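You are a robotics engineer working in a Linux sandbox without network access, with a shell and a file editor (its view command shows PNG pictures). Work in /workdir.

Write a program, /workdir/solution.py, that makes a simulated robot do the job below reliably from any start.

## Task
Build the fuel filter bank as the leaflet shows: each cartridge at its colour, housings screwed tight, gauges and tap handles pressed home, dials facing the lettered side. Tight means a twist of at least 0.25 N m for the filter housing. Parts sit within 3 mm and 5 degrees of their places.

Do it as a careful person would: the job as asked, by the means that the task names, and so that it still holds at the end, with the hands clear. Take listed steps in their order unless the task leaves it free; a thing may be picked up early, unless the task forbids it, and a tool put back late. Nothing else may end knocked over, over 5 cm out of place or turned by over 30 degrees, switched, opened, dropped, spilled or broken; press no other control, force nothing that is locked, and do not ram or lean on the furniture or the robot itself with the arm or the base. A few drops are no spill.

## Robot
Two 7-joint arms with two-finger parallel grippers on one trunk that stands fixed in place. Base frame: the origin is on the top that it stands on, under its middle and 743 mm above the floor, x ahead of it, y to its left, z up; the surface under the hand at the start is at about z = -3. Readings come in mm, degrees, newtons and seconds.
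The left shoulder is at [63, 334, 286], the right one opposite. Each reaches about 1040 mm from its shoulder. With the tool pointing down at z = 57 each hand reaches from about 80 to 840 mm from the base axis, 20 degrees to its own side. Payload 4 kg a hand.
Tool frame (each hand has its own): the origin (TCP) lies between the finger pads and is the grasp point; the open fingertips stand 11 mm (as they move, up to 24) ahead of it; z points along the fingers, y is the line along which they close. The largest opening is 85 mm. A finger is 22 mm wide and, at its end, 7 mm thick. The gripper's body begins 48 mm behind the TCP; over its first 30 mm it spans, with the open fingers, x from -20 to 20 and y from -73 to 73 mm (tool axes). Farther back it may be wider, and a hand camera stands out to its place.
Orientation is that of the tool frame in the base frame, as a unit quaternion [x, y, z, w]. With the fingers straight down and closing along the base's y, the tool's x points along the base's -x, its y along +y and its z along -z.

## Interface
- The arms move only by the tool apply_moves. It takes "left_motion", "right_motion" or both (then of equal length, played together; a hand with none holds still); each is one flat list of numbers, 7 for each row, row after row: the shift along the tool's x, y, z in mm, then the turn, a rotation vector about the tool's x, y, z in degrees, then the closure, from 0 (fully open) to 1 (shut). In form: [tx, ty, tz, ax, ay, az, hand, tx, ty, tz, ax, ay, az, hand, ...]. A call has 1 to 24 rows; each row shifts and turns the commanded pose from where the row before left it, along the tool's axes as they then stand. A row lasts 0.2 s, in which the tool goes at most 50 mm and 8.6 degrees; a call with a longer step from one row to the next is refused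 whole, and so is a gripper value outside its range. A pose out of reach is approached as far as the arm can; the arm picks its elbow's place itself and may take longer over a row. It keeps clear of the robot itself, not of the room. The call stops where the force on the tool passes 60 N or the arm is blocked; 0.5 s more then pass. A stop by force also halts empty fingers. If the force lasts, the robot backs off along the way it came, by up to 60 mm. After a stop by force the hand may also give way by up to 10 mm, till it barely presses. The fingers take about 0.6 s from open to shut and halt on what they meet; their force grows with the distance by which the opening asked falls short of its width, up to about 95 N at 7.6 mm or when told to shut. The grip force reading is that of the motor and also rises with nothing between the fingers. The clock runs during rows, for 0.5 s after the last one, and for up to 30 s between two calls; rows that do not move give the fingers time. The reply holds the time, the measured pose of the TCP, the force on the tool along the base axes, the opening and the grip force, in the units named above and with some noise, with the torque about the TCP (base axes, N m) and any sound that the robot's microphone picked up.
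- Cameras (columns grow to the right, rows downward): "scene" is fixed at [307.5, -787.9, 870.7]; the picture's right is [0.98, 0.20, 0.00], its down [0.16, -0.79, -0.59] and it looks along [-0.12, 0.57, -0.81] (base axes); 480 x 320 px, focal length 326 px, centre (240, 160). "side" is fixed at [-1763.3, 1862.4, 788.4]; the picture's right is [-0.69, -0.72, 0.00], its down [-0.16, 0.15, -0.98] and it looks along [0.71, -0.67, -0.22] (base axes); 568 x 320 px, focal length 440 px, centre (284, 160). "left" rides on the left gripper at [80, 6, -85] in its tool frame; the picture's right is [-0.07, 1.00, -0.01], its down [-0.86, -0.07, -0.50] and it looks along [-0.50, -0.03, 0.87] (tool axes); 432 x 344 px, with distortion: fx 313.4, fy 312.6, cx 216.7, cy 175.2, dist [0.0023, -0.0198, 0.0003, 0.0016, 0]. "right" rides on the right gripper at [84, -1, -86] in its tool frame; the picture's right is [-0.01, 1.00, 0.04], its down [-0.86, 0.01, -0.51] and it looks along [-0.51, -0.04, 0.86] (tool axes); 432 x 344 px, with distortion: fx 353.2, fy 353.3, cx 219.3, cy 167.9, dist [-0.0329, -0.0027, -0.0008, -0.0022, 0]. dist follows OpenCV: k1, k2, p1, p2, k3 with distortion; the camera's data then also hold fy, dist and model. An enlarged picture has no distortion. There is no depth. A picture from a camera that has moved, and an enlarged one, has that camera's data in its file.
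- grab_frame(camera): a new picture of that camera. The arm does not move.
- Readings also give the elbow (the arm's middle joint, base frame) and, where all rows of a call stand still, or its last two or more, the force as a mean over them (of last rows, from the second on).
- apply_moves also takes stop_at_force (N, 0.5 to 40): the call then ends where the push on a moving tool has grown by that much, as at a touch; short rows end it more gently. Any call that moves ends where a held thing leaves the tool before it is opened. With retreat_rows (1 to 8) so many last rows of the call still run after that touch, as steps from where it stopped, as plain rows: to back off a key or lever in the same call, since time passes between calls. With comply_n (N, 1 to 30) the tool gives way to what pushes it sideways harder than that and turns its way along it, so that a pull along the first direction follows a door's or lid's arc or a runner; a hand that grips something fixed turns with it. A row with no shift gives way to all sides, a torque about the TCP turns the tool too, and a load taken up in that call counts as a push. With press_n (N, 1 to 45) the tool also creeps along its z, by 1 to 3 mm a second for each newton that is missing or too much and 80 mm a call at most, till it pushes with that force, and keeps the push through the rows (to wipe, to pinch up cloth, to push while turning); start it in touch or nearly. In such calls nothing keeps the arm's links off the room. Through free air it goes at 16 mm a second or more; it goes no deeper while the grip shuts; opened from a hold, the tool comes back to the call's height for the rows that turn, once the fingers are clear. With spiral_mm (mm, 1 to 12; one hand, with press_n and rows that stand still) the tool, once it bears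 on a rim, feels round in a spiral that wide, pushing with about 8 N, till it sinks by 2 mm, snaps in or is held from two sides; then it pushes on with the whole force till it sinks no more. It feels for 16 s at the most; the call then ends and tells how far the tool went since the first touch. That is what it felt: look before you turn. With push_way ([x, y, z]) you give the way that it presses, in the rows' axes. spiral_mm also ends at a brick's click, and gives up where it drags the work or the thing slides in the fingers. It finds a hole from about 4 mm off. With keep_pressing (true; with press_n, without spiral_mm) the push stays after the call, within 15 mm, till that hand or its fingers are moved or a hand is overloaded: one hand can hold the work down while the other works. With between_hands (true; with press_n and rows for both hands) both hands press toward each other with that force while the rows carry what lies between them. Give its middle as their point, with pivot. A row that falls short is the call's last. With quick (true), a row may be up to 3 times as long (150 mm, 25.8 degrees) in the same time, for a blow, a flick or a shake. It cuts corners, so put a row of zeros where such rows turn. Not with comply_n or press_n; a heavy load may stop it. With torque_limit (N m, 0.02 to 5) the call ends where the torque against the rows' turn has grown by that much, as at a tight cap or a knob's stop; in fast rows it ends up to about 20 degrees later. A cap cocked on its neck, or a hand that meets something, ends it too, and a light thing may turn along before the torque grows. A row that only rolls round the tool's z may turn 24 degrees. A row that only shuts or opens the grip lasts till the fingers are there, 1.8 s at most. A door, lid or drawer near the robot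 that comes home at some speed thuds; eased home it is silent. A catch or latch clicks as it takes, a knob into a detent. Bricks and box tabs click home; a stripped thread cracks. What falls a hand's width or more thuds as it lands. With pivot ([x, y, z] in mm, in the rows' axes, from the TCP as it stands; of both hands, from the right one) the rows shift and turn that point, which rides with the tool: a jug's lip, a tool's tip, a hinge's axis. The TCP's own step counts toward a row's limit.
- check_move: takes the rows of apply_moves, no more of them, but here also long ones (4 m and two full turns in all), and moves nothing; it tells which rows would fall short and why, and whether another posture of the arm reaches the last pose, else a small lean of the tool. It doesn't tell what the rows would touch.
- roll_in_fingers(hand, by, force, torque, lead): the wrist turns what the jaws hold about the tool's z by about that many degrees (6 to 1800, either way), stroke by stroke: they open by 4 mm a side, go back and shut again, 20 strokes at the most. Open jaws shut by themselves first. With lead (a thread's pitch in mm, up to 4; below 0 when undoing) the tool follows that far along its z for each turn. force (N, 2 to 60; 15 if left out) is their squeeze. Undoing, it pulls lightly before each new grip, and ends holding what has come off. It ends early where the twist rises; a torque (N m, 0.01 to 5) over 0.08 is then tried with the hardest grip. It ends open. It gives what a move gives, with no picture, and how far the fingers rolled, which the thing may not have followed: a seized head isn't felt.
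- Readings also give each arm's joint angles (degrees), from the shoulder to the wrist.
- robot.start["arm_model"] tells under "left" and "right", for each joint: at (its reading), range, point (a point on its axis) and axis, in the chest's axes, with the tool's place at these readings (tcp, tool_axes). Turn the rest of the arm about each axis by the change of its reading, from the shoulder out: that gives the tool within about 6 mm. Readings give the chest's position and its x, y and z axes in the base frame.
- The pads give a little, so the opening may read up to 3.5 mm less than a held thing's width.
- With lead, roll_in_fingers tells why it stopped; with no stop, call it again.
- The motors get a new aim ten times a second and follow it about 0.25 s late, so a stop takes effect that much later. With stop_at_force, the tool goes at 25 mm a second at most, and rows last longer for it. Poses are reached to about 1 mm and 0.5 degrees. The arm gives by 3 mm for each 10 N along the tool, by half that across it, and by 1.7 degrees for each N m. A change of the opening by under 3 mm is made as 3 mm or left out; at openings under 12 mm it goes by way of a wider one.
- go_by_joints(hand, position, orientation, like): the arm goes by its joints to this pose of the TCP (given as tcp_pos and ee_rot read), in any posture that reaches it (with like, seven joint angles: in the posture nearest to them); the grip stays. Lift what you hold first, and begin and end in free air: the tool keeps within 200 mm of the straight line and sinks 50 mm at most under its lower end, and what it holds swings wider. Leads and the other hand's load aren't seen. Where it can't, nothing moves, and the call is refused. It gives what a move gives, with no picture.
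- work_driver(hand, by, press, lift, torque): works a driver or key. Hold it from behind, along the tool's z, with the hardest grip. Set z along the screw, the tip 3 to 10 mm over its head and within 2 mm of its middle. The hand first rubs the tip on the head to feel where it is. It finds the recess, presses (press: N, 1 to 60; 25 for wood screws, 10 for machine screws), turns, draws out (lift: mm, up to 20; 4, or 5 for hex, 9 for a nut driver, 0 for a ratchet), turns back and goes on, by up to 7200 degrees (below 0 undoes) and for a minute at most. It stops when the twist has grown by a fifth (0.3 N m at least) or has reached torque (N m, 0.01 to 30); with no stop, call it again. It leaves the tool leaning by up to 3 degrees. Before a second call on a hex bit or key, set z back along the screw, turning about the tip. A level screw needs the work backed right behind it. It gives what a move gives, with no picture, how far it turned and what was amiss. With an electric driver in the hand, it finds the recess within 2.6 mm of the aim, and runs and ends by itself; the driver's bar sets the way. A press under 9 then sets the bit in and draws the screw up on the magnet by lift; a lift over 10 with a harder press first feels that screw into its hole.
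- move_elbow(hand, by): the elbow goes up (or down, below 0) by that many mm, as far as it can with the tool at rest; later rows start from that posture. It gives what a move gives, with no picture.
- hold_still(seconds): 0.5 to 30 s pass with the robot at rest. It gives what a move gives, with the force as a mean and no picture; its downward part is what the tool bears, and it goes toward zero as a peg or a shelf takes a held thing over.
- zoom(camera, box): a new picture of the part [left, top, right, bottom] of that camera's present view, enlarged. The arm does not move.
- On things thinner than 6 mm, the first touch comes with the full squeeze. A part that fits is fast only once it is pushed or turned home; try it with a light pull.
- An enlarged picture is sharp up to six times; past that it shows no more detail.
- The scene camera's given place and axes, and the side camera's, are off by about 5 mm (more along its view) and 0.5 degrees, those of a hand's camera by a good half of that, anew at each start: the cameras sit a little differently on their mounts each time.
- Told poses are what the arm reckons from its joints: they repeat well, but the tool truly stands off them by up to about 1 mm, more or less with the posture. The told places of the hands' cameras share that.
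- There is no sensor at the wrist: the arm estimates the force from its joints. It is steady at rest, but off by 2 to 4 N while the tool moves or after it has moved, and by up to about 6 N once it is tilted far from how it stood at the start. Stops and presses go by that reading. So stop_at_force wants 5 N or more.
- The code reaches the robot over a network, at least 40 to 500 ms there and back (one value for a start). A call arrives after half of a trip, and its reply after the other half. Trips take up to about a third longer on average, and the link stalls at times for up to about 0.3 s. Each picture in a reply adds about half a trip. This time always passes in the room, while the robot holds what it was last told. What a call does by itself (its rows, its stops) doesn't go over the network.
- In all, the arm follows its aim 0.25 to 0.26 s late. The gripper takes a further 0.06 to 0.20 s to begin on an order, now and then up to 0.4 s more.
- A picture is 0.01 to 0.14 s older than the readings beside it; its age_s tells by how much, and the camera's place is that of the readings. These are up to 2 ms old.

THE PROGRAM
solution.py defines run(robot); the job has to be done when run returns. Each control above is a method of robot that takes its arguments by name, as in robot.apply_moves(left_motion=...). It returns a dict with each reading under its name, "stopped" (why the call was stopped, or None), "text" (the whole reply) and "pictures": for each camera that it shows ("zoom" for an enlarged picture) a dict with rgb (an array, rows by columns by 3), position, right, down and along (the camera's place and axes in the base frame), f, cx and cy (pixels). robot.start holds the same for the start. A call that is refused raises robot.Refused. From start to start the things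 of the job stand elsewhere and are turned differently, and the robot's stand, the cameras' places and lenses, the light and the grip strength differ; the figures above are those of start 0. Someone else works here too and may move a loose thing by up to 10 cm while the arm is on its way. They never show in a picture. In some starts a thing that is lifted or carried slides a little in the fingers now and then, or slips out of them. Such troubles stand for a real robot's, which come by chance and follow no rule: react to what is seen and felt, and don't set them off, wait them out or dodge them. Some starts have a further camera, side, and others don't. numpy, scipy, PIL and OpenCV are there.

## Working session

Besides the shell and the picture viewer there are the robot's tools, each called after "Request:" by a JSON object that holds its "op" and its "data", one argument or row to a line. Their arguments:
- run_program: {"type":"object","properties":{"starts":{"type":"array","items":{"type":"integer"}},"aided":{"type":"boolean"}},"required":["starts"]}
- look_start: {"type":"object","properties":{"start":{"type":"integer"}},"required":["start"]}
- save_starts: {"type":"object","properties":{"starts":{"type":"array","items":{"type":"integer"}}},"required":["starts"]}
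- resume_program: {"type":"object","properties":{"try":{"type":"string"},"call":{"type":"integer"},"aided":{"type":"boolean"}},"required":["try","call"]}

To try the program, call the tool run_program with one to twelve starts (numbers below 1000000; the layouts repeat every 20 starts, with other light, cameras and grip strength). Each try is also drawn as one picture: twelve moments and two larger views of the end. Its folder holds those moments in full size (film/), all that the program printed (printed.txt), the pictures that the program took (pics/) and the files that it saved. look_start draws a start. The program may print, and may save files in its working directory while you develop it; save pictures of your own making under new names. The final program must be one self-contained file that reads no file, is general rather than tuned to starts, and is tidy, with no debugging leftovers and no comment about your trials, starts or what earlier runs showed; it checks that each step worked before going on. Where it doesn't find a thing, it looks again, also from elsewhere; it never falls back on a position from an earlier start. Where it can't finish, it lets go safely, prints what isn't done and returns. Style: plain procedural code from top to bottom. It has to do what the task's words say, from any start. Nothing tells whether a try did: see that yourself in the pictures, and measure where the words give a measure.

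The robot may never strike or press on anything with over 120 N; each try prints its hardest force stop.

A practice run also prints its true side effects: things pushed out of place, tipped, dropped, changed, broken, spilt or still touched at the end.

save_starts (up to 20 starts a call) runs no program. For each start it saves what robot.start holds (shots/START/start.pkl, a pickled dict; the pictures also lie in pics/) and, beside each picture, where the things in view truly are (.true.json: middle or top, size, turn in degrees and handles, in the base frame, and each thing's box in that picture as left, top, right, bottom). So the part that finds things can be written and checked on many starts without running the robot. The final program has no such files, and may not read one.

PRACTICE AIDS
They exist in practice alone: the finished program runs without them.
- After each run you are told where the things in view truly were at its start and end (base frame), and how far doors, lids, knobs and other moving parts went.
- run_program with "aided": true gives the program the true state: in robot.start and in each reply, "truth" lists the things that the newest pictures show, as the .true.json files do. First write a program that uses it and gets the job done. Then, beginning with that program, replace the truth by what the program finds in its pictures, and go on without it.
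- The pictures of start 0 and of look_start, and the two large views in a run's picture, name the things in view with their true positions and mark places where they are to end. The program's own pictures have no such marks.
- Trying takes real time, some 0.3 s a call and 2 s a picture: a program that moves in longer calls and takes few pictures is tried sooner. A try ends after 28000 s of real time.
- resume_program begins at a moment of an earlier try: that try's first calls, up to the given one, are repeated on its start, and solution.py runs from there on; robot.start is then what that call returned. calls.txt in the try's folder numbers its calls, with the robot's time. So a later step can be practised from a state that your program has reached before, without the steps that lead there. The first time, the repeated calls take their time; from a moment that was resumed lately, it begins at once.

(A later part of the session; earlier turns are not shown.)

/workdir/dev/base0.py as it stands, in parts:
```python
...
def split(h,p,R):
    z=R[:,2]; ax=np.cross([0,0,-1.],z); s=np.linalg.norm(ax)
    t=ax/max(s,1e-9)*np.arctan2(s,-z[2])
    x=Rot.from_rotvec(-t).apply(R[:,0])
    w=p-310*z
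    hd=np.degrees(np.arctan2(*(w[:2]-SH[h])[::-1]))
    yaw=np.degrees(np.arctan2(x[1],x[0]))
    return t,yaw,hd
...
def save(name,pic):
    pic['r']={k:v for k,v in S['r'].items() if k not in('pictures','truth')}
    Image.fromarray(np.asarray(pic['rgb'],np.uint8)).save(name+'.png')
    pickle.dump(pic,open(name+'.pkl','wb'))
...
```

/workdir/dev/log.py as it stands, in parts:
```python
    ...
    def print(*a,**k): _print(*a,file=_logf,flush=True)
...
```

```bash
cd /workdir && n=$(grep -n "the job" solution.py | tail -5); echo "$n"; sed -n '1800,2242p' solution.py
```

```text
152:# ---------------------------------------------------------------- the things of the job, at scale 1
2121:# ---------------------------------------------------------------- the job
    set_opening(hand, hold["open"])
    pause()


def pick_up(plan, wary):
    """Picks a part up, after checking that it still lies there; if wary, that its neighbours do too."""
    part, hand, hold = plan["part"], plan["hand"], plan["hold"]
    part["pose"] = plan["pose"]
    part["tried"].append(part["pose"] @ hold["pose"])
    wait_at(hand, plan["angles"], hold, part["tried"][-1:])
    views = [prepare(look(hand), W["leaflet"]), look(hand, corners_of(shape_of(part)))]
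    if confirm(part, views) > 0.5:
        gone = vanished(views[:1], but=part) if wary else []
    else:
        gone = [part]
    for lost in gone:
        forget(lost)
    require(not gone, "a part is no longer where it was")
    gap = hand_clearance(part["pose"] @ hold["pose"], hold, beside(part))
    require(gap > -0.5 and apart(part["pose"], plan["pose"]) < 15, "a part lies otherwise than it seemed")
    take(hand, part, hold)
    glide_freely(hand, shift(z=LIFT) @ W["aim"][hand], 15)
    measure_in_hand(hand)


def hand_over(giver):
    """Lets the other hand take the held part by its top."""
    part, taker = W["held"][giver], OTHER[giver]
    for _ in range(3):
        hold = present_hold(part)
        plan = handover_plan(giver, part, hold)
        require(plan and travel(giver, plan["angles"][giver]), "the hands cannot meet")
        measure_in_hand(giver)
        if apart(hold["pose"], inv(part["in_hand"])) < 3:
            break
    wait_at(taker, plan["angles"][taker], plan["hold"])
    require(is_holding(giver), f"the {part['kind']} slipped out")
    part["pose"] = held_pose(giver)
    pose, share = refine(part, [look(taker, corners_of(shape_of(part)))], (1, 1, 1, 1, 1, 1), WIDE)
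    if share > 0.5:
        part["pose"] = pose
    take(taker, part, plan["hold"])
    let_go(giver, hold)
    measure_in_hand(taker)


def free_places(hand):
    """Joint angles from which the held part can be lowered onto free bench; between the hands comes first."""
    part, solids = W["held"][hand], obstacles()
    rests = [poses[0] for poses, _ in resting_poses(part["kind"], rare=True)]
    rest = min(rests, key=lambda pose: slant(pose @ inv(part["in_hand"])))
    spots = grid(range(150, 520, 25), W["bank"][1, 3] + np.arange(-500, 501, 25), W["bench"])
    spots = [spot for spot in spots if clearance(spot[None], solids, 75) >= 75]
    for spot in sorted(spots, key=lambda spot: norm(spot[:2] - (380, W["bank"][1, 3] / 3)))[:40]:
        for spin in (0, 45, -45, 90, -90, 135, -135, 180):
            pose = turn(z=spin) @ rest
            corners = corners_of(shape_of(part, pose))
            goal = shift(*spot - (*corners[:, :2].mean(0), corners[:, 2].min())) @ pose @ inv(part["in_hand"])
            if slant(goal) < 55 and hand_clearance(goal, part["hold"], solids) > 5:
                angles = posture_for(hand, [shift(z=APPROACH) @ goal, goal])
                if angles is not None:
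                    yield angles


def put_down(hand):
    """Lowers the held part till it touches, on free bench if there is a way to some, and lets it go."""
    part = W["held"][hand]
    for angles in itertools.islice(free_places(hand), 4):
        if travel(hand, angles):
            break
    height = corners_of(shape_of(part, held_pose(hand)))[:, 2].min() - W["bench"]
    feel_to(hand, shift(z=-height - 2) @ W["aim"][hand])
    part.update(pose=held_pose(hand), tried=[])
    let_go(hand, part["hold"])


# ---------------------------------------------------------------- fitting a part

# Heights above its seat: over the first a part is caught at the mouth, and under the second it may be let go.
CAUGHT = {"tube": 10, "cartridge": 50, "plug": 8.7, "housing": 8, "handle": 7.5, "gauge": 7.9}
ENTERED = {"ring": 3, "tube": 10, "cartridge": 60, "plug": 5, "housing": 8.6, "handle": 5, "gauge": 5}

# The push, in N, that a part gets while it is still held.
FIRST_PUSH = {"plug": 45, "handle": 32, "gauge": 32}
PUSH_OPENING = {"ring": 41, "cartridge": 19}
TIGHT, PITCH, STROKE = 0.5, 2.0, 45.0


def bring_over_seat(hand):
    """Carries the held part to above its seat. Returns the tool's pose at which the part would sit in the seat."""
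    part = W["held"][hand]
    for _ in range(3):
        hold = present_hold(part)
        plan = seat_plan(hand, part, hold)
        require(plan and travel(hand, plan["angles"], [plan["goal"] @ hold["pose"]]), "there is no way to the seat")
        view = measure_in_hand(hand, corners_of(shape_of(part, plan["goal"])), doubtful=part["kind"] == "gauge")
        if apart(hold["pose"], inv(part["in_hand"])) < 3:
            break
    fitted = [other for other in W["parts"] if other["done"]]
    tubes = [p for p in fitted if p["kind"] == "tube" and off_seat(p["pose"], part["seat"]) < 5]
    marks = placed(scaled(BANK_EDGES, W["scale"]), W["bank"]) + [solid for p in fitted for solid in shape_of(p)]
    offset = np.zeros(3)
    for shape, screens, spread in [(marks, [], 0.7)] + [(shape_of(tube), beside(tube), 0.25) for tube in tubes]:
        term = (shape, view, lambda values: inv(eye_of(view)) @ shift(*offset + values),
                screens_in(view, placed(screens, shift(z=-1)) + shape_of(part, held_pose(hand))))
        values, (share,) = fit([term], (spread, spread, spread / 3), FINE)
        offset = offset + values * (share > 0.4)
    if part["kind"] == "cartridge" and share < 0.4:
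        tubes[0]["seat"]["home"] = False
        raise Setback("its tube is not seen")
    return shift(*offset) @ plan["goal"] @ inv(part["in_hand"])


def lower(hand, goal, seat):
    """Moves down toward the goal, carefully through each mouth of the seat, till something stops the hand."""
    for mouth in seat["mouths"]:
        if feel_to(hand, shift(z=mouth + 3) @ goal):
            return
        settle(hand, shift(z=mouth + 3) @ goal)
        if feel_to(hand, shift(z=max(-9, seat["let_go"] - mouth - 3)) @ W["aim"][hand], 1.2):
            return
    if not seat["let_go"] and feel_to(hand, shift(z=-1) @ goal, 3) and tool(hand)[2, 3] > goal[2, 3] + 15:
        pause()
        feel_to(hand, shift(z=-1) @ goal, 1.5)


def insert(hand):
    """Sets the held part into its seat and lets it go."""
    part = W["held"][hand]
    kind, seat, W["snapped"] = part["kind"], part["seat"], False
    for _ in range(3):
        goal = bring_over_seat(hand)

        def height():
            return tool(hand)[2, 3] - goal[2, 3] - seat["let_go"]

        lower(hand, goal, seat)
        pause()
        if is_holding(hand) and kind != "ring" and height() < seat["mouths"][-1] + 2:
            if height() > CAUGHT[kind] * W["scale"]:
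                press(hand, 8 if kind == "cartridge" else 12, spiral_mm=3)
            if kind in FIRST_PUSH or height() > ENTERED[kind] * W["scale"]:
                press(hand, FIRST_PUSH.get(kind, 6))
        if height() < ENTERED[kind] * W["scale"] or not is_holding(hand):
            leave_on_seat(part)
            return let_go(hand, part["hold"])
        glide_freely(hand, shift(z=seat["mouths"][0] + WAITING) @ goal, 15)
        measure_in_hand(hand, doubtful=True)
    raise Setback(f"the {kind} does not go into its seat")


def off_seat(pose, seat):
    return norm((pose - seat["pose"])[:2, 3])


def leave_on_seat(part):
    part.update(pose=part["seat"]["pose"], done=True)
    part["seat"]["part"] = part


def find_on_seat(part, view):
    """The pose in which a view shows the part on its seat, a little above it or hanging on a boss; or None."""
    starts, least, within = [(shift(z=up), 1) for up in (0, 6)], 0.55, 4
    if part["kind"] == "ring":
        starts += [(shift(z=up), 5) for up in (0, 6, 12)]
        starts += [(turn(z=spin) @ shift(off, 0, up) @ turn(y=tilt), 5) for spin in range(0, 360, 30)
                   for off, up, tilt in ((0, 6, 12), (2, 10, 22), (6, 10, 24), (10, 10, 24))]
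        least, within = 0.65, 15
    results = [refine(part, [view], (0.7, 0.7, 3, tilt, tilt, 2), (12,) + FINE, part["pose"] @ start)
               for start, tilt in starts]
    pose, share = max(results, key=lambda result: result[1])
    return pose if share > least and off_seat(pose, part["seat"]) < within else None


def check_seat(part):
    """Where the part is seen on its seat, from where the nearest hand stands or else from two sides; or None."""
    corners = corners_of(shape_of(part))
    hand = min(HANDS, key=lambda hand: norm(tool(hand)[:3, 3] - middle_of(part)))
    pause()
    pose = find_on_seat(part, look(hand, corners, 15))
    for bearings in ((180, 135, 225), (0, 45, 315, 90, 270)):
        if pose is None:
            for view in view_of(middle_of(part), 320, points=corners, leans=(22, 12), bearings=bearings):
                pose = find_on_seat(part, view)
    return pose


def unseat(part):
    """Notes that a part is not on its seat: it is loose if it is seen perched near the mouth, and else lost."""
    seat, views = part["seat"], []
    seat["part"] = None
    part.update(done=False, tried=[], pose=shift(z=seat["mouths"][0]) @ seat["pose"])
    for bearings in ((90, 135, 45), (270, 225, 315)):
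        views += view_of(middle_of(part), 320, points=corners_of(shape_of(part)), margin=25, leans=(25, 15),
                         bearings=bearings)
    results = [refine(part, views, (4, 4, 3, 6, 6, 6), WIDE, shift(x, y, z) @ part["pose"])
               for x, y, z in itertools.product(range(-9, 10, 6), range(-9, 10, 6), (0, -6)) if views]
    pose, share = max(results, key=lambda result: result[1], default=(None, 0))
    if share > 0.6:
        part["pose"] = pose
    else:
        forget(part)


def come_over(part, holds):
    """Brings a hand over a part that is on its seat. Returns the hand, the handiest of the holds and its pose."""
    options = []
    for hand, hold in itertools.product(HANDS, holds):
        plan = seat_plan(hand, part, hold)
        if plan:
            cost = plan["cost"] + 18 * abs(hold["tilt"]) + 0.1 * norm(tool(hand)[:3, 3] - middle_of(part))
            options.append((cost, plan, hand, hold))
    require(options, f"no hand reaches the top of the {part['kind']}")
    _, plan, hand, hold = min(options, key=lambda option: option[0])
    wait_at(hand, plan["angles"], hold, [plan["goal"] @ hold["pose"]])
    return hand, hold, plan["goal"] @ hold["pose"]


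def wipe_boss(hand, goal, width, astray):
    """Wipes the fingertips outward over the top of a boss, which draws a ring that hangs so far astray off its rim."""
    set_opening(hand, width - 8 - 2 * np.clip(astray, 2, 8))
    feel_to(hand, goal, 2)
    glide(hand, sunk(hand, 2.2))
    set_opening(hand, width)


def push_down(part, newtons, astray=0.0, **wishes):
    """Pushes on a part's top with the fingertips. Returns how far above its seat the part is then felt to be."""
    width = PUSH_OPENING.get(part["kind"], 0) * W["scale"]
    hand, _, goal = come_over(part, [dict(hold, **wishes) for hold in pushing_holds(part["kind"], width)])
    if not feel_to(hand, shift(z=22 if width else 10) @ goal):
        if part["kind"] == "ring":
            wipe_boss(hand, goal, width, astray)
        feel_to(hand, shift(z=-6) @ goal, 2)
    if newtons > 8 and tool(hand)[2, 3] > goal[2, 3] - 3:
        press(hand, min(newtons, 45))
        if newtons > 45:
            glide(hand, shift(z=0.3 * (45 - newtons)) @ W["aim"][hand], 0.5)
    height = tool(hand)[2, 3] - goal[2, 3]
    if width:
        glide(hand, tool(hand))
        set_opening(hand, width + 14)
    glide_freely(hand, shift(z=height + APPROACH) @ goal, 15)
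    return height


def roll(hand, hold, by, torque):
    """Turns a housing with an upright hand. Tells whether the twist rose to the torque."""
    for _ in range(4 if by > 0 else 1):
        stopped = call("roll_in_fingers", hand=hand, by=by, force=20 if by > 0 else 40, torque=torque,
                       lead=float(PITCH * np.sign(by)))["stopped"]
        if stopped:
            break
    W["aim"][hand], W["closure"][hand] = tool(hand), 1 - opening(hand) / FULL_OPENING
    set_opening(hand, hold["open"])
    return "torque asked for" in (stopped or "")


def wind(hand, hold, by, torque):
    """Turns a housing with a leaning hand, which swings round it in strokes. Tells whether the twist rose so far."""
    housing, way = W["aim"][hand] @ inv(hold["pose"]), np.sign(by)
    for turned in np.arange(0, 1.5 * by, way * STROKE):
        level = shift(z=-PITCH * turned / 360) @ housing
        set_opening(hand, hold["open"])
        glide_freely(hand, level @ turn(z=way * STROKE / 2) @ hold["pose"])
        set_opening(hand, hold["width"] - 8)
        stopped = glide(hand, level @ shift(z=-way * 0.5) @ turn(z=-way * STROKE / 2) @ hold["pose"], spin=2,
                        torque_limit=torque)
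        if stopped:
            break
    set_opening(hand, hold["open"])
    return "torque" in (stopped or "")


def screw_down(part, undo_first):
    """Turns a housing that sits on its thread. Tells whether the twist rose to the tight torque."""
    holds = [hold for hold in top_holds("housing", 12) if hold["spin"] == 0 and abs(hold["tilt"]) <= 12]
    hand, hold, goal = come_over(part, holds)
    require(not feel_to(hand, shift(z=50) @ goal), "something is in the way above the housing")
    pause()
    pose = find_on_seat(part, look(hand, corners_of(shape_of(part)), 15))
    goal = shift(*((0, 0) if pose is None else (pose - part["pose"])[:2, 3]), 6.5) @ goal
    require(not feel_to(hand, goal), "the fingers do not pass the housing")
    settle(hand, goal)
    twist = wind if hold["tilt"] else roll
    if undo_first:
        twist(hand, hold, -540, 0.9)
    set_opening(hand, hold["width"] - SQUEEZE["housing"])
    press(hand, 8)
    tight = twist(hand, hold, 1440, TIGHT)
    let_go(hand, hold)
    return tight


def secure(part):
    """Checks that a part is on its seat, and presses or screws it home."""
    kind = part["kind"]
    pose = check_seat(part)
    for spin in (0, 90, 45, 135) if kind in ("ring", "tube", "cartridge") else ():
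        if pose is None or pose[2, 3] > part["pose"][2, 3] + 2 or norm(pose[:2, 2]) > 0.1:
            if pose is not None and kind == "ring":
                spin = heading(pose[:3, 2] @ part["pose"][:3, :3]) + 90
            push_down(part, 10, 6 if pose is None else off_seat(pose, part["seat"]), best_turn=spin)
            pose = check_seat(part)
    if pose is None:
        unseat(part)
        raise Setback(f"the {kind} is not on its seat")
    if kind == "housing":
        home = any(screw_down(part, undo_first) and push_down(part, 8) < 2 for undo_first in (False, True))
    elif kind in FIRST_PUSH:
        home = (push_down(part, 45) < 1.2 and (kind == "plug" or W["snapped"])) or push_down(part, 54) < 2
    else:
        home = pose[2, 3] < part["pose"][2, 3] + 3
    require(home, f"the {kind} is not home")
    if kind == "gauge":
        find_dial(part)
        if apart(part["pose"], part["seat"]["pose"]) > 90:
            part["done"], part["seat"]["part"] = False, None
            raise Setback("the dial faces away from the lettered side")


# ---------------------------------------------------------------- the job

ATTEMPTS = 15


def list_seats():
    """The seats in the leaflet's order. Mouths are the heights above a seat at which its part enters something."""
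    scale, top = W["scale"], BOSS_HEIGHT + 65.5

    def seat(kind, at, height, mouths, colour=None):
        return {"kind": kind, "colour": colour, "part": None, "home": False, "attempts": 0,
                "mouths": [(mouth - height) * scale for mouth in mouths],
                "let_go": mouths[0] * scale - 5 if kind == "ring" else 0.0,
                "pose": W["bank"] @ shift(*at[:2, 3] * scale, height * scale)}

    return ([seat("ring", at, 0, [33]) for at in STATIONS]
            + [seat("tube", at, BOSS_HEIGHT, [33]) for at in STATIONS]
            + [seat("cartridge", at, BOSS_HEIGHT, [top], colour) for at, colour in zip(STATIONS, W["labels"])]
            + [seat("plug", at, top - 11.2, [top]) for at in STATIONS]
            + [seat("housing", at, 3.6, [top + 4, BOSS_HEIGHT]) for at in STATIONS]
            + [seat("handle", at, TAP_HEIGHT, [22.8], colour) for at, colour in zip(TAPS, ("red", "green"))]
            + [seat("gauge", at, 2.0, [SOCKET_HEIGHT]) for at in SOCKETS])


def free_hands():
    """Puts down what a hand still holds, and notes where a part has slipped out."""
    for hand in HANDS:
        part = W["held"][hand]
        if part:
            pause()
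            if is_holding(hand):
                put_down(hand)
                continue
            part["pose"] = held_pose(hand)
            W["held"][hand] = None
            if part["seat"] and off_seat(part["pose"], part["seat"]) < 8:
                leave_on_seat(part)
            else:
                forget(part)


def best_pick(parts, seat):
    for part in parts:
        part["seat"] = seat
    return min(filter(None, map(pick_plan, parts)), key=lambda plan: plan["cost"], default=None)


def rearrange(wanted):
    """Moves a wanted part, or else the nearest part that crowds one, to free bench."""
    def nearness(part):
        return min(norm(middle_of(part) - middle_of(other)) for other in wanted)

    for part in wanted:
        if not inspect(part):
            return forget(part)
    for part in sorted(loose_parts(), key=nearness):
        plan = nearness(part) < 150 and best_pick([part], None)
        if plan:
            pick_up(plan, wary=False)
            return put_down(plan["hand"])


def fill(seat):
    """Makes one attempt to fit a part to a seat."""
    free_hands()
    if not seat["part"]:
        if W["lost_at"] or not loose_parts(seat):
            search()
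        if not loose_parts(seat):
            seat["attempts"] = ATTEMPTS
            raise Setback("none is to be found")
        wanted = [part for part in loose_parts(seat) if off_seat(part["pose"], seat) < 25] or loose_parts(seat)
        plan = best_pick(wanted, seat)
        if not plan:
            return rearrange(wanted)
        pick_up(plan, wary=seat["attempts"] <= 2)
        if not plan["hold"]["top"]:
            hand_over(plan["hand"])
        insert(plan["hand"] if plan["hold"]["top"] else OTHER[plan["hand"]])
    secure(seat["part"])
    seat["home"] = True


def build(seats):
    """Always works on the first seat whose part is not home, trying anew after a setback. Returns the seats left."""
    while (left := [seat for seat in seats if not seat["home"]]) and left[0]["attempts"] < ATTEMPTS:
        left[0]["attempts"] += 1
        try:
            fill(left[0])
        except Setback as trouble:
            print(f"Setback with a {left[0]['kind']}: {trouble}.")
    return left


def stand_clear():
    """Frees the hands and draws both arms back from the work."""
    try:
        free_hands()
        for hand in HANDS:
            any(travel(hand, parked) for parked in parkings(hand, (0, 30, -30)))
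    except Setback as trouble:
        print(f"The hands could not be drawn back: {trouble}.")


def begin(robot):
    W.update(robot=robot, now=robot.start, bench=-3.0, scale=1.0, shapes=SHAPES, parts=[], lost_at=[], fixtures=[],
             tray=[], held=dict.fromkeys(HANDS), closure=dict.fromkeys(HANDS, 1.0), grey={}, snapped=False,
             lens_error=dict.fromkeys(HANDS, np.eye(4)), mounts={hand: [] for hand in HANDS})
    W["aim"] = {hand: tool(hand) for hand in HANDS}


def run(robot):
    begin(robot)
    try:
        survey()
    except Setback as trouble:
        print(f"Nothing is fitted: {trouble}.")
        return
    left = build(list_seats())
    stand_clear()
    names = [" ".join(filter(None, sort_of(seat)[::-1])) for seat in left]
    print(f"Not done: {', '.join(names)}." if left else "The filter bank is built.")
```

```bash
cd /workdir && cat > dev/lasts.py <<'EOF'
import sys,glob,os
from PIL import Image, ImageDraw
out,n,w=sys.argv[1],int(sys.argv[2]),int(sys.argv[3]); runs=sys.argv[4:]
h=w*343//432
W=Image.new('RGB',(w*n,h*len(runs)))
for k,r in enumerate(runs):
    fs=sorted(glob.glob(f'runs/{r}/pics/*.png'),key=lambda f:int(os.path.basename(f).split('_')[0]))[-n:]
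    for j,f in enumerate(fs):
        i=Image.open(f).convert('RGB').resize((w,h),Image.LANCZOS)
        ImageDraw.Draw(i).text((2,2),r[-3:]+':'+os.path.basename(f).split('_')[0],fill=(255,255,0))
        W.paste(i,(j*w,k*h))
W.save(out)
EOF
python3 dev/lasts.py /tmp/m.png 14 125 050_start217 050_start218 050_start219 050_start201 050_start202 051_start203 051_start204 051_start207 051_start209 051_start210
```

```text
(no output)
```

View /tmp/m.png

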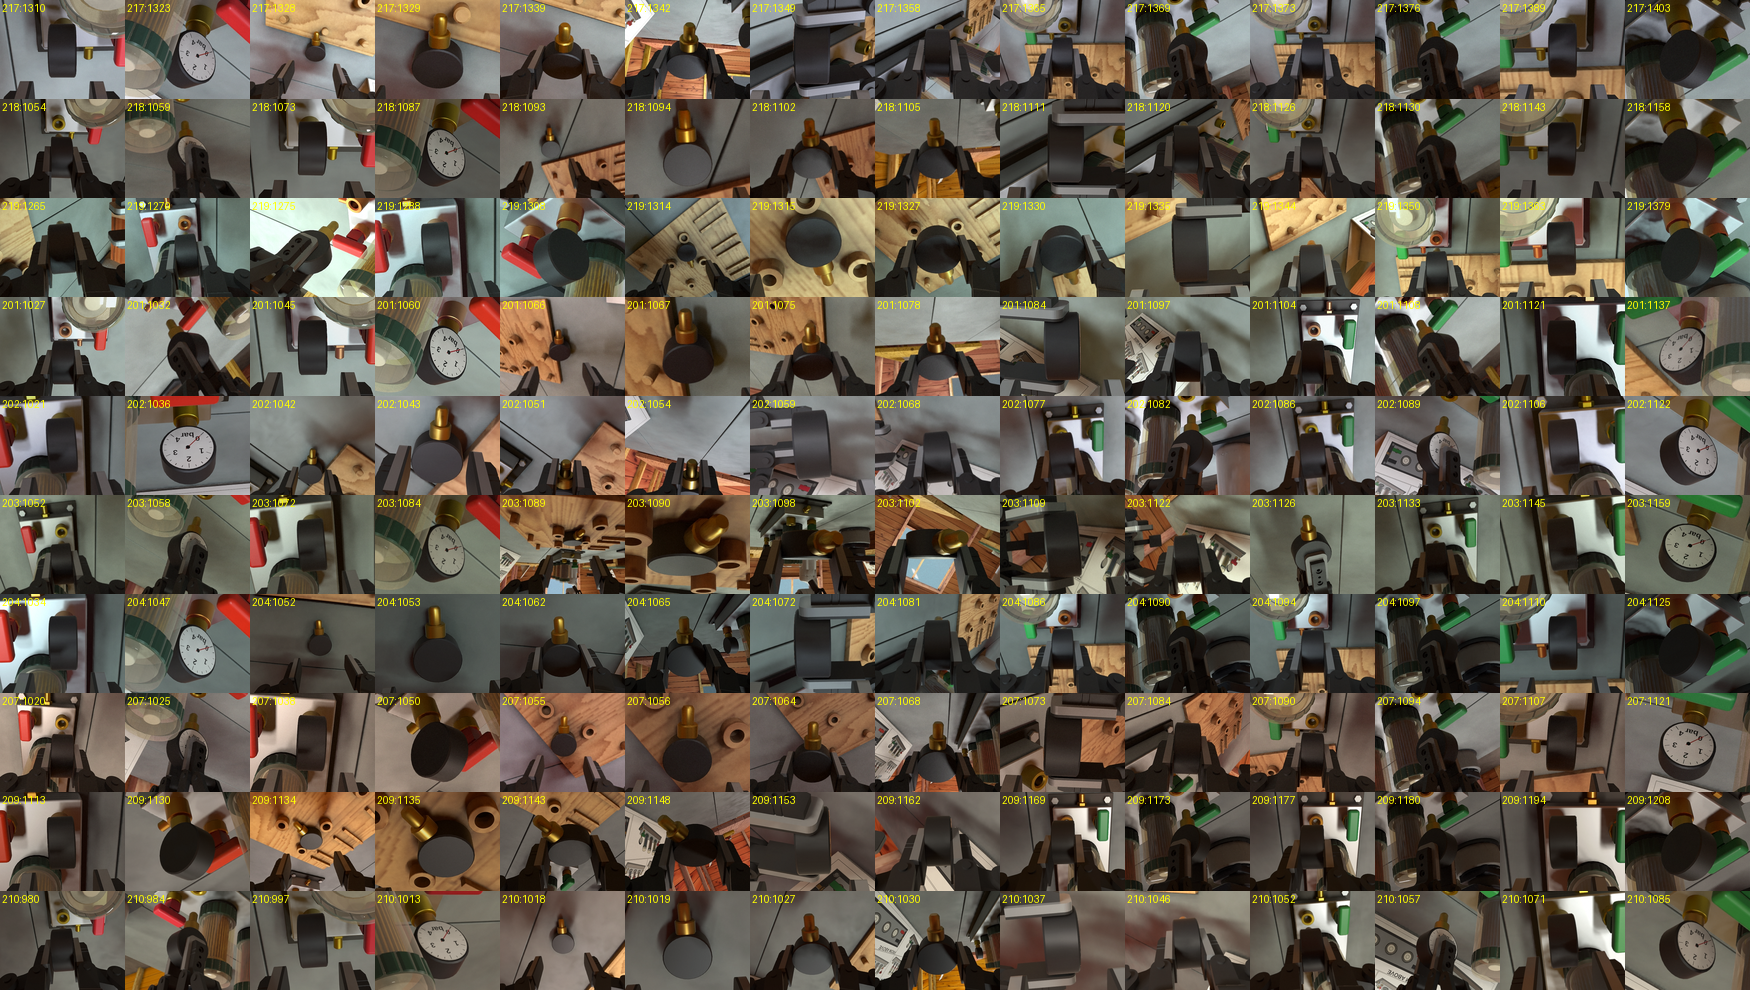

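Request:
{"op": "run_program", "data": {
  "starts": [212,213,214,215,4711,90419,31337,650006]
}}

```text
start 212: the program ran to its end; ended at 2313 s after 1085 calls; force stops 0; side effects: none; picture: runs/052_start212/film.png
truly, at the start (base frame, mm): seal ring middle [300.0, -303.0, 19.0], turned -103.0 degrees; core tube middle [494.0, -316.0, 42.0], turned -72.0 degrees; coarse cartridge middle [343.0, 211.0, 33.0], turned -43.0 degrees; end plug middle [191.0, -212.0, 12.0], turned -22.0 degrees; seal ring middle [297.0, -378.0, 19.0], turned 76.0 degrees; core tube middle [479.0, -377.0, 42.0], turned 139.0 degrees; medium cartridge middle [250.0, 341.0, 33.0], turned 99.0 degrees; end plug middle [187.0, -306.0, 12.0], turned -52.0 degrees; seal ring middle [286.0, -446.0, 19.0], turned 72.0 degrees; core tube middle [454.0, -448.0, 42.0], turned -144.0 degrees; fine cartridge middle [360.0, 274.0, 33.0], turned 154.0 degrees; end plug middle [467.0, -246.0, 12.0], turned -102.0 degrees; filter housing middle [521.0, 397.0, 24.0], turned -51.0 degrees; filter housing middle [450.0, 251.0, 24.0], turned -138.0 degrees; filter housing middle [379.0, 114.0, 24.0], turned -117.0 degrees; pressure gauge middle [425.0, -285.0, 19.0], turned -64.0 degrees
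truly, at the end (base frame, mm): seal ring middle [288.0, -75.0, 36.0], turned -70.0 degrees; core tube middle [280.0, 3.0, 82.0], turned 37.0 degrees; coarse cartridge middle [280.0, 3.0, 82.0], turned 8.0 degrees; end plug middle [280.0, 3.0, 117.0], turned 42.0 degrees; seal ring middle [280.0, 3.0, 36.0], turned 171.0 degrees; core tube middle [287.0, -75.0, 82.0], turned -104.0 degrees; medium cartridge middle [287.0, -76.0, 82.0], turned 3.0 degrees; end plug middle [294.0, -153.0, 117.0], turned -16.0 degrees; seal ring middle [294.0, -152.0, 36.0], turned 140.0 degrees; core tube middle [294.0, -152.0, 82.0], turned -16.0 degrees; fine cartridge middle [293.0, -153.0, 82.0], turned -160.0 degrees; end plug middle [288.0, -75.0, 117.0], turned 3.0 degrees; filter housing middle [294.0, -152.0, 88.0], turned -128.0 degrees; filter housing middle [287.0, -75.0, 88.0], turned -22.0 degrees; filter housing middle [280.0, 3.0, 88.0], turned 159.0 degrees; pressure gauge middle [300.0, 63.0, 68.0], turned -84.0 degrees
Setback with a housing: a part is no longer where it was.
The filter bank is built.

start 213: the program ran to its end; ended at 2310 s after 1082 calls; force stops 0; side effects: none; picture: runs/052_start213/film.png
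truly, at the start (base frame, mm): seal ring middle [235.0, -239.0, 12.0], turned -88.0 degrees; core tube middle [414.0, -253.0, 35.0], turned -92.0 degrees; coarse cartridge middle [176.0, 146.0, 26.0], turned -87.0 degrees; end plug middle [178.0, -25.0, 6.0], turned 102.0 degrees; seal ring middle [230.0, -303.0, 12.0], turned 87.0 degrees; core tube middle [422.0, -314.0, 35.0], turned 5.0 degrees; medium cartridge middle [378.0, 212.0, 26.0], turned 118.0 degrees; end plug middle [154.0, -404.0, 6.0], turned -154.0 degrees; seal ring middle [221.0, -379.0, 12.0], turned 61.0 degrees; core tube middle [405.0, -370.0, 35.0], turned -128.0 degrees; fine cartridge middle [270.0, 312.0, 26.0], turned -72.0 degrees; end plug middle [136.0, -180.0, 6.0], turned 126.0 degrees; filter housing middle [441.0, 402.0, 17.0], turned -149.0 degrees; filter housing middle [423.0, 277.0, 17.0], turned -64.0 degrees; filter housing middle [409.0, 126.0, 17.0], turned -131.0 degrees; pressure gauge middle [359.0, -317.0, 12.0], turned -125.0 degrees
truly, at the end (base frame, mm): seal ring middle [274.0, 71.0, 29.0], turned -34.0 degrees; core tube middle [276.0, -6.0, 75.0], turned 2.0 degrees; coarse cartridge middle [275.0, 72.0, 75.0], turned -63.0 degrees; end plug middle [275.0, 71.0, 109.0], turned 165.0 degrees; seal ring middle [276.0, -5.0, 29.0], turned 107.0 degrees; core tube middle [275.0, 71.0, 75.0], turned 124.0 degrees; medium cartridge middle [277.0, -6.0, 75.0], turned 157.0 degrees; end plug middle [277.0, -83.0, 109.0], turned -179.0 degrees; seal ring middle [278.0, -83.0, 29.0], turned 114.0 degrees; core tube middle [278.0, -83.0, 75.0], turned -10.0 degrees; fine cartridge middle [278.0, -82.0, 75.0], turned -76.0 degrees; end plug middle [276.0, -6.0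, 109.0], turned -162.0 degrees; filter housing middle [276.0, -5.0, 80.0], turned 144.0 degrees; filter housing middle [278.0, -82.0, 80.0], turned 149.0 degrees; filter housing middle [274.0, 71.0, 80.0], turned 150.0 degrees; pressure gauge middle [303.0, -139.0, 61.0], turned -89.0 degrees
The filter bank is built.

start 214: the program ran to its end; ended at 2205 s after 1034 calls; force stops 0; side effects: none; picture: runs/052_start214/film.png
truly, at the start (base frame, mm): seal ring middle [298.0, -382.0, 13.0], turned -86.0 degrees; core tube middle [510.0, -372.0, 39.0], turned -1.0 degrees; coarse cartridge middle [196.0, 161.0, 28.0], turned -61.0 degrees; end plug middle [156.0, -351.0, 6.0], turned 101.0 degrees; seal ring middle [303.0, -460.0, 13.0], turned 88.0 degrees; core tube middle [486.0, -440.0, 39.0], turned 0.0 degrees; medium cartridge middle [191.0, -8.0, 28.0], turned 159.0 degrees; end plug middle [368.0, -151.0, 6.0], turned -6.0 degrees; seal ring middle [313.0, -539.0, 13.0], turned -90.0 degrees; core tube middle [516.0, -537.0, 39.0], turned 101.0 degrees; fine cartridge middle [286.0, 381.0, 28.0], turned 81.0 degrees; end plug middle [497.0, -326.0, 16.0], turned 74.0 degrees; filter housing middle [420.0, 325.0, 18.0], turned -23.0 degrees; filter housing middle [363.0, 188.0, 18.0], turned -38.0 degrees; filter housing middle [364.0, 36.0, 18.0], turned 86.0 degrees; pressure gauge middle [556.0, -365.0, 2.0], turned 141.0 degrees
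truly, at the end (base frame, mm): seal ring middle [274.0, -9.0, 31.0], turned 10.0 degrees; coarse cartridge middle [274.0, -9.0, 82.0], turned -34.0 degrees; end plug middle [284.0, -180.0, 120.0], turned 102.0 degrees; seal ring middle [279.0, -94.0, 31.0], turned 137.0 degrees; core tube middle [279.0, -94.0, 82.0], turned 119.0 degrees; medium cartridge middle [278.0, -95.0, 82.0], turned -166.0 degrees; end plug middle [275.0, -9.0, 120.0], turned 32.0 degrees; seal ring middle [283.0, -179.0, 31.0], turned -51.0 degrees; core tube middle [283.0, -180.0, 82.0], turned -118.0 degrees; fine cartridge middle [283.0, -179.0, 82.0], turned 80.0 degrees; end plug middle [279.0, -94.0, 120.0], turned 161.0 degrees; filter housing middle [279.0, -94.0, 88.0], turned 45.0 degrees; filter housing middle [274.0, -9.0, 88.0], turned 45.0 degrees; filter housing middle [283.0, -179.0, 88.0], turned 12.0 degrees; pressure gauge middle [298.0, 56.0, 67.0], turned -88.0 degrees; red tap handle middle [244.0, 53.0, 56.0], turned -87.0 degrees
The filter bank is built.

start 215: the program ran to its end; ended at 2447 s after 1146 calls; force stops 0; side effects: none; picture: runs/052_start215/film.png
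truly, at the start (base frame, mm): seal ring middle [233.0, -377.0, 16.0], turned 103.0 degrees; core tube middle [440.0, -327.0, 41.0], turned -21.0 degrees; coarse cartridge middle [306.0, 131.0, 31.0], turned 57.0 degrees; end plug middle [353.0, -549.0, 19.0], turned -177.0 degrees; seal ring middle [252.0, -455.0, 16.0], turned -63.0 degrees; core tube middle [446.0, -383.0, 41.0], turned -92.0 degrees; medium cartridge middle [410.0, 211.0, 31.0], turned 178.0 degrees; end plug middle [208.0, -353.0, 19.0], turned 97.0 degrees; seal ring middle [272.0, -527.0, 16.0], turned 99.0 degrees; core tube middle [460.0, -483.0, 41.0], turned -92.0 degrees; fine cartridge middle [284.0, 208.0, 31.0], turned 72.0 degrees; end plug middle [513.0, -378.0, 9.0], turned 34.0 degrees; filter housing middle [467.0, 371.0, 21.0], turned -115.0 degrees; filter housing middle [590.0, 249.0, 21.0], turned 155.0 degrees; filter housing middle [411.0, 84.0, 21.0], turned -131.0 degrees; pressure gauge middle [483.0, -285.0, 5.0], turned 59.0 degrees
truly, at the end (base frame, mm): core tube middle [283.0, 4.0, 85.0], turned 83.0 degrees; coarse cartridge middle [282.0, 4.0, 85.0], turned 95.0 degrees; end plug middle [286.0, -80.0, 123.0], turned -75.0 degrees; seal ring middle [286.0, -80.0, 34.0], turned 49.0 degrees; core tube middle [286.0, -81.0, 85.0], turned 4.0 degrees; medium cartridge middle [285.0, -81.0, 85.0], turned -129.0 degrees; end plug middle [289.0, -165.0, 123.0], turned 76.0 degrees; seal ring middle [289.0, -167.0, 34.0], turned -177.0 degrees; core tube middle [289.0, -166.0, 85.0], turned 42.0 degrees; fine cartridge middle [288.0, -166.0, 85.0], turned -28.0 degrees; end plug middle [283.0, 5.0, 123.0], turned 146.0 degrees; filter housing middle [289.0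, -166.0, 91.0], turned -39.0 degrees; filter housing middle [286.0, -81.0, 91.0], turned -173.0 degrees; filter housing middle [283.0, 4.0, 91.0], turned -171.0 degrees; pressure gauge middle [318.0, -228.0, 70.0], turned -87.0 degrees; red tap handle middle [253.0, 66.0, 59.0], turned 92.0 degrees
Setback with a plug: a part is no longer where it was.
Setback with a plug: a part lies otherwise than it seemed.
Setback with a housing: a part is no longer where it was.
The filter bank is built.

start 4711: the program ran to its end; ended at 2347 s after 1173 calls; force stops 0; side effects: none; picture: runs/052_start4711/film.png
truly, at the start (base frame, mm): seal ring middle [109.0, -653.0, 13.0], turned -56.0 degrees; core tube middle [253.0, -553.0, 38.0], turned -125.0 degrees; coarse cartridge middle [398.0, -213.0, 28.0], turned -132.0 degrees; end plug middle [327.0, -302.0, 7.0], turned 66.0 degrees; seal ring middle [137.0, -724.0, 13.0], turned -76.0 degrees; core tube middle [319.0, -645.0, 38.0], turned 137.0 degrees; medium cartridge middle [271.0, 130.0, 28.0], turned 37.0 degrees; end plug middle [223.0, -538.0, 7.0], turned 33.0 degrees; seal ring middle [171.0, -787.0, 13.0], turned 94.0 degrees; core tube middle [329.0, -726.0, 38.0], turned 177.0 degrees; fine cartridge middle [236.0, 1.0, 28.0], turned -34.0 degrees; end plug middle [428.0, -832.0, 7.0], turned -97.0 degrees; filter housing middle [435.0, 118.0, 19.0], turned 21.0 degrees; filter housing middle [386.0, 17.0, 19.0], turned 178.0 degrees; filter housing middle [439.0, -93.0, 19.0], turned 17.0 degrees; pressure gauge middle [490.0, -654.0, 3.0], turned 157.0 degrees
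truly, at the end (base frame, mm): seal ring middle [265.0, -422.0, 31.0], turned -75.0 degrees; coarse cartridge middle [262.0, -261.0, 79.0], turned -125.0 degrees; end plug middle [266.0, -422.0, 115.0], turned 70.0 degrees; seal ring middle [263.0, -341.0, 31.0], turned 13.0 degrees; medium cartridge middle [264.0, -341.0, 79.0], turned 34.0 degrees; end plug middle [264.0, -341.0, 115.0], turned 113.0 degrees; seal ring middle [262.0, -261.0, 31.0], turned -163.0 degrees; core tube middle [265.0, -422.0, 79.0], turned -120.0 degrees; fine cartridge middle [265.0, -422.0, 79.0], turned -170.0 degrees; end plug middle [262.0, -260.0, 115.0], turned -14.0 degrees; filter housing middle [263.0, -341.0, 85.0], turned 25.0 degrees; filter housing middle [262.0, -261.0, 85.0], turned 32.0 degrees; filter housing middle [265.0, -422.0, 85.0], turned -41.0 degrees; pressure gauge middle [291.0, -481.0, 65.0], turned -88.0 degrees; red tap handle middle [235.0, -201.0, 54.0], turned -89.0 degrees; pressure gauge middle [286.0, -200.0, 65.0], turned -89.0 degrees
Setback with a housing: a part is no longer where it was.
The filter bank is built.

start 90419: the program ran to its end; ended at 2642 s after 1288 calls; force stops 0; side effects: none; picture: runs/052_start90419/film.png
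truly, at the start (base frame, mm): seal ring middle [237.0, 116.0, 14.0], turned 84.0 degrees; core tube middle [399.0, 140.0, 38.0], turned 41.0 degrees; coarse cartridge middle [228.0, 649.0, 28.0], turned -93.0 degrees; end plug middle [340.0, 333.0, 7.0], turned 125.0 degrees; seal ring middle [238.0, 50.0, 14.0], turned -82.0 degrees; core tube middle [404.0, 47.0, 38.0], turned -143.0 degrees; medium cartridge middle [260.0, 792.0, 28.0], turned -146.0 degrees; end plug middle [144.0, 182.0, 7.0], turned -170.0 degrees; seal ring middle [247.0, -23.0, 14.0], turned 92.0 degrees; core tube middle [442.0, 4.0, 38.0], turned 3.0 degrees; fine cartridge middle [111.0, 575.0, 28.0], turned -73.0 degrees; end plug middle [162.0, -67.0, 7.0], turned -33.0 degrees; filter housing middle [457.0, 769.0, 19.0], turned 23.0 degrees; filter housing middle [339.0, 666.0, 19.0], turned -12.0 degrees; filter housing middle [376.0, 523.0, 19.0], turned -114.0 degrees; pressure gauge middle [323.0, 17.0, 14.0], turned -16.0 degrees
truly, at the end (base frame, mm): seal ring middle [248.0, 357.0, 31.0], turned 138.0 degrees; core tube middle [243.0, 436.0, 79.0], turned -112.0 degrees; coarse cartridge middle [243.0, 436.0, 79.0], turned -94.0 degrees; end plug middle [243.0, 436.0, 114.0], turned 130.0 degrees; seal ring middle [243.0, 436.0, 31.0], turned -6.0 degrees; core tube middle [248.0, 357.0, 79.0], turned -143.0 degrees; medium cartridge middle [248.0, 356.0, 79.0], turned -144.0 degrees; seal ring middle [253.0, 276.0, 31.0], turned 50.0 degrees; core tube middle [253.0, 277.0, 79.0], turned 59.0 degrees; fine cartridge middle [253.0, 277.0, 79.0], turned -67.0 degrees; end plug middle [249.0, 356.0, 114.0], turned -139.0 degrees; filter housing middle [253.0, 277.0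, 85.0], turned 32.0 degrees; filter housing middle [243.0, 436.0, 85.0], turned 123.0 degrees; filter housing middle [248.0, 357.0, 85.0], turned -110.0 degrees; pressure gauge middle [282.0, 219.0, 64.0], turned -87.0 degrees; red tap handle middle [214.0, 494.0, 54.0], turned 94.0 degrees
Setback with a housing: the left arm was stopped (stopped in row 5 (left hand): the held thing left the tool; the commanded pose is now the measured one).
The filter bank is built.

start 31337: the program ran to its end; ended at 2039 s after 938 calls; force stops 0; side effects: none; picture: runs/052_start31337/film.png
truly, at the start (base frame, mm): seal ring middle [240.0, -340.0, 12.0], turned 79.0 degrees; core tube middle [395.0, -351.0, 36.0], turned -138.0 degrees; coarse cartridge middle [352.0, 367.0, 26.0], turned -146.0 degrees; end plug middle [205.0, -577.0, 6.0], turned 125.0 degrees; seal ring middle [233.0, -413.0, 12.0], turned -102.0 degrees; core tube middle [418.0, -389.0, 36.0], turned -70.0 degrees; medium cartridge middle [441.0, 222.0, 26.0], turned 124.0 degrees; end plug middle [321.0, -396.0, 16.0], turned 11.0 degrees; seal ring middle [232.0, -486.0, 12.0], turned 90.0 degrees; core tube middle [434.0, -476.0, 36.0], turned -173.0 degrees; fine cartridge middle [301.0, 111.0, 26.0], turned -135.0 degrees; end plug middle [142.0, -431.0, 6.0], turned 76.0 degrees; filter housing middle [469.0, 347.0, 17.0], turned 6.0 degrees; filter housing middle [573.0, 229.0, 17.0], turned -173.0 degrees; filter housing middle [443.0, 57.0, 17.0], turned 10.0 degrees; pressure gauge middle [457.0, -422.0, 8.0], turned 100.0 degrees
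truly, at the end (base frame, mm): seal ring middle [286.0, -14.0, 29.0], turned 111.0 degrees; coarse cartridge middle [287.0, -15.0, 77.0], turned 94.0 degrees; end plug middle [283.0, -93.0, 112.0], turned -13.0 degrees; seal ring middle [282.0, -95.0, 29.0], turned -44.0 degrees; medium cartridge middle [282.0, -94.0, 77.0], turned 35.0 degrees; end plug middle [287.0, -14.0, 112.0], turned 153.0 degrees; seal ring middle [277.0, -173.0, 29.0], turned 180.0 degrees; core tube middle [278.0, -173.0, 77.0], turned -51.0 degrees; fine cartridge middle [279.0, -173.0, 77.0], turned -98.0 degrees; end plug middle [110.0, -290.0, 5.0], turned 91.0 degrees; filter housing middle [469.0, 347.0, 17.0], turned 6.0 degrees; filter housing middle [573.0, 229.0, 17.0], turned -173.0 degrees; filter housing middle [443.0, 57.0, 17.0], turned 10.0 degrees; pressure gauge middle [457.0, -422.0, 8.0], turned 100.0 degrees; red tap handle middle [184.0, 220.0, 0.0], turned 12.0 degrees; pressure gauge middle [437.0, -554.0, 2.0], turned -33.0 degrees
Setback with a plug: the right arm was stopped (stopped (right hand): the held thing left the tool; the commanded pose is now the measured one).
Setback with a plug: none is to be found.
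Not done: plug, housing, housing, housing, red handle, green handle, gauge, gauge.

start 650006: the program ran to its end; ended at 2599 s after 1101 calls; force stops 0; side effects: none; picture: runs/052_start650006/film.png
truly, at the start (base frame, mm): seal ring middle [108.0, -58.0, 15.0], turned -49.0 degrees; core tube middle [273.0, 59.0, 39.0], turned -115.0 degrees; coarse cartridge middle [288.0, 812.0, 29.0], turned -143.0 degrees; end plug middle [521.0, 21.0, 8.0], turned -64.0 degrees; seal ring middle [145.0, -114.0, 15.0], turned -73.0 degrees; core tube middle [283.0, -18.0, 39.0], turned -109.0 degrees; medium cartridge middle [360.0, 671.0, 29.0], turned -12.0 degrees; end plug middle [471.0, 146.0, 8.0], turned 103.0 degrees; seal ring middle [185.0, -182.0, 15.0], turned -68.0 degrees; core tube middle [330.0, -75.0, 39.0], turned -146.0 degrees; fine cartridge middle [405.0, 575.0, 29.0], turned 65.0 degrees; end plug middle [439.0, -191.0, 8.0], turned -123.0 degrees; filter housing middle [525.0, 752.0, 20.0], turned -136.0 degrees; filter housing middle [504.0, 623.0, 20.0], turned -164.0 degrees; filter housing middle [494.0, 521.0, 20.0], turned -7.0 degrees; pressure gauge middle [207.0, -3.0, 15.0], turned -55.0 degrees
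truly, at the end (base frame, mm): seal ring middle [284.0, 225.0, 32.0], turned -60.0 degrees; core tube middle [294.0, 386.0, 80.0], turned 5.0 degrees; coarse cartridge middle [294.0, 386.0, 80.0], turned -156.0 degrees; end plug middle [290.0, 306.0, 116.0], turned 37.0 degrees; seal ring middle [289.0, 305.0, 32.0], turned -152.0 degrees; core tube middle [289.0, 306.0, 80.0], turned -12.0 degrees; medium cartridge middle [289.0, 306.0, 80.0], turned -110.0 degrees; end plug middle [285.0, 225.0, 116.0], turned -163.0 degrees; seal ring middle [294.0, 385.0, 32.0], turned 92.0 degrees; core tube middle [284.0, 225.0, 80.0], turned -61.0 degrees; fine cartridge middle [284.0, 225.0, 80.0], turned -38.0 degrees; end plug middle [294.0, 386.0, 116.0], turned 26.0 degrees; filter housing middle [294.0, 386.0, 86.0], turned 16.0 degrees; filter housing middle [284.0, 225.0, 86.0], turned 7.0 degrees; filter housing middle [289.0, 306.0, 86.0], turned 98.0 degrees; pressure gauge middle [306.0, 164.0, 66.0], turned -92.0 degrees
The filter bank is built.
```

```bash
cd /workdir && cat dev/t_mc.py | head -70
```

```text
# random-pose plan feasibility: t_mc.py run seatindex n
exec(open('/workdir/dev/env.py').read())
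rng=np.random.default_rng(int(os.environ.get('S',0)))
r=sys.argv[1]
for k in map(int,sys.argv[2].split(',')):
    loadck(r,k); seat=list_seats()[k]; part=loose_parts(seat)[0]; kind=part['kind']; res=[]; t=time.time()
    rests=list(resting_poses(kind,int(os.environ.get('RARE',0))))
    while len(res)<int(sys.argv[3]):
        j=rng.integers(len(rests)); poses,h=rests[j]
        xy=np.array([rng.uniform(110,570),W['bank'][1,3]+rng.uniform(-520,520),0])
        part['pose']=shift(*xy[:2],floor_under(xy[None])[0]+h)@turn(z=rng.uniform(0,360))@poses[0]; part['tried']=[]
        if clearance(skin(shape_of(part)),beside(part),20)<12 or min(norm(xy[:2]-s[:2]) for s in SHOULDERS.values())<88: continue
        p=best_pick([part],seat); q=p or best_pick([part],None); res.append((bool(p),bool(q)))
        if not q: print('  NONE',kind,j,xy.round(),round(heading(part['pose'][:3,2])),'gap',round(clearance(skin(shape_of(part)),beside(part),99)),'col',round(min(norm(xy[:2]-s[:2]) for s in SHOULDERS.values())),flush=True)
    print(kind,np.mean(res,0),round(time.time()-t),flush=True)
```

```bash
cd /workdir; cp solution.py /workdir/dev/solution_050.py; cp -r src /tmp/src_050; python3 dev/lasts.py /tmp/m.png 1 432 052_start31337; python3 - <<'EOF'
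import glob,os,subprocess
fs=sorted(glob.glob('/workdir/runs/052_start31337/pics/*.png'),key=lambda f:int(os.path.basename(f).split('_')[0]))
print(len(fs)); print([os.path.basename(f)[:-4] for f in fs[-130:]])
EOF
grep -n -v "go_by_joints\|apply_moves\|hold_still" runs/052_start31337/calls.txt | awk '{print $1,$2,$4}' | tail -140 | head -50 | tr '\n' ';'
```

```text
243
['470_zoom', '478_zoom', '483_zoom', '493_zoom', '498_left', '499_zoom', '507_zoom', '510_zoom', '523_zoom', '530_right', '531_zoom', '542_zoom', '546_zoom', '556_zoom', '561_right', '562_zoom', '570_zoom', '574_zoom', '587_zoom', '601_right', '602_zoom', '611_zoom', '615_zoom', '627_zoom', '640_right', '641_zoom', '649_zoom', '655_right', '658_right', '661_zoom', '664_zoom', '667_zoom', '670_zoom', '674_zoom', '677_zoom', '680_zoom', '683_zoom', '686_zoom', '689_zoom', '692_zoom', '695_zoom', '698_zoom', '701_zoom', '704_zoom', '707_zoom', '710_right', '713_right', '717_right', '720_right', '723_right', '726_right', '729_right', '733_right', '737_right', '740_right', '743_right', '746_right', '751_left', '755_left', '759_left', '763_left', '766_left', '769_left', '772_left', '775_left', '779_left', '782_left', '785_left', '788_left', '792_zoom', '795_zoom', '799_right', '802_right', '805_right', '808_right', '812_right', '815_right', '818_right', '821_right', '825_right', '828_right', '831_right', '835_right', '839_left', '842_left', '845_left', '848_left', '851_left', '854_left', '857_left', '861_left', '864_left', '867_left', '870_left', '874_zoom', '877_zoom', '880_zoom', '883_zoom', '886_zoom', '889_zoom', '892_zoom', '895_zoom', '899_zoom', '903_zoom', '909_zoom', '912_zoom', '918_zoom', '921_zoom', '927_zoom', '930_zoom', '934_right', '937_right', '940_right', '943_right', '946_right', '949_right',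 '952_right', '955_right', '958_right', '963_left', '966_left', '969_left', '972_left', '975_left', '978_left', '981_left', '984_left', '987_left', '990_zoom', '993_zoom']
373:373 848.9 zoom;381:381 862.3 zoom;384:384 868.9 zoom;394:394 885.2 zoom;399:399 894.9 grab_frame;400:400 895.7 zoom;408:408 908.8 zoom;411:411 915.5 zoom;421:421 931.8 zoom;426:426 941.4 grab_frame;427:427 942.1 zoom;435:435 955.2 zoom;439:439 966.2 zoom;449:449 986.2 zoom;454:454 995.2 grab_frame;455:455 996.0 zoom;463:463 1009.1 zoom;466:466 1014.7 zoom;478:478 1037.1 zoom;485:485 1055.7 grab_frame;486:486 1056.5 zoom;496:496 1072.9 zoom;500:500 1081.4 zoom;510:510 1101.3 zoom;515:515 1113.6 grab_frame;516:516 1114.4 zoom;524:524 1128.5 zoom;527:527 1136.9 zoom;540:540 1159.0 zoom;554:554 1188.2 grab_frame;555:555 1188.9 zoom;563:563 1202.0 zoom;567:567 1211.4 zoom;579:579 1232.9 zoom;591:591 1259.4 grab_frame;592:592 1260.2 zoom;600:600 1274.8 zoom;606:606 1291.8 grab_frame;609:609 1296.6 grab_frame;612:612 1309.3 zoom;615:615 1314.0 zoom;618:618 1318.7 zoom;621:621 1323.5 zoom;624:624 1328.1 zoom;627:627 1332.7 zoom;630:630 1337.8 zoom;633:633 1342.4 zoom;636:636 1347.3 zoom;639:639 1352.3 zoom;642:642 1357.8 zoom;
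```

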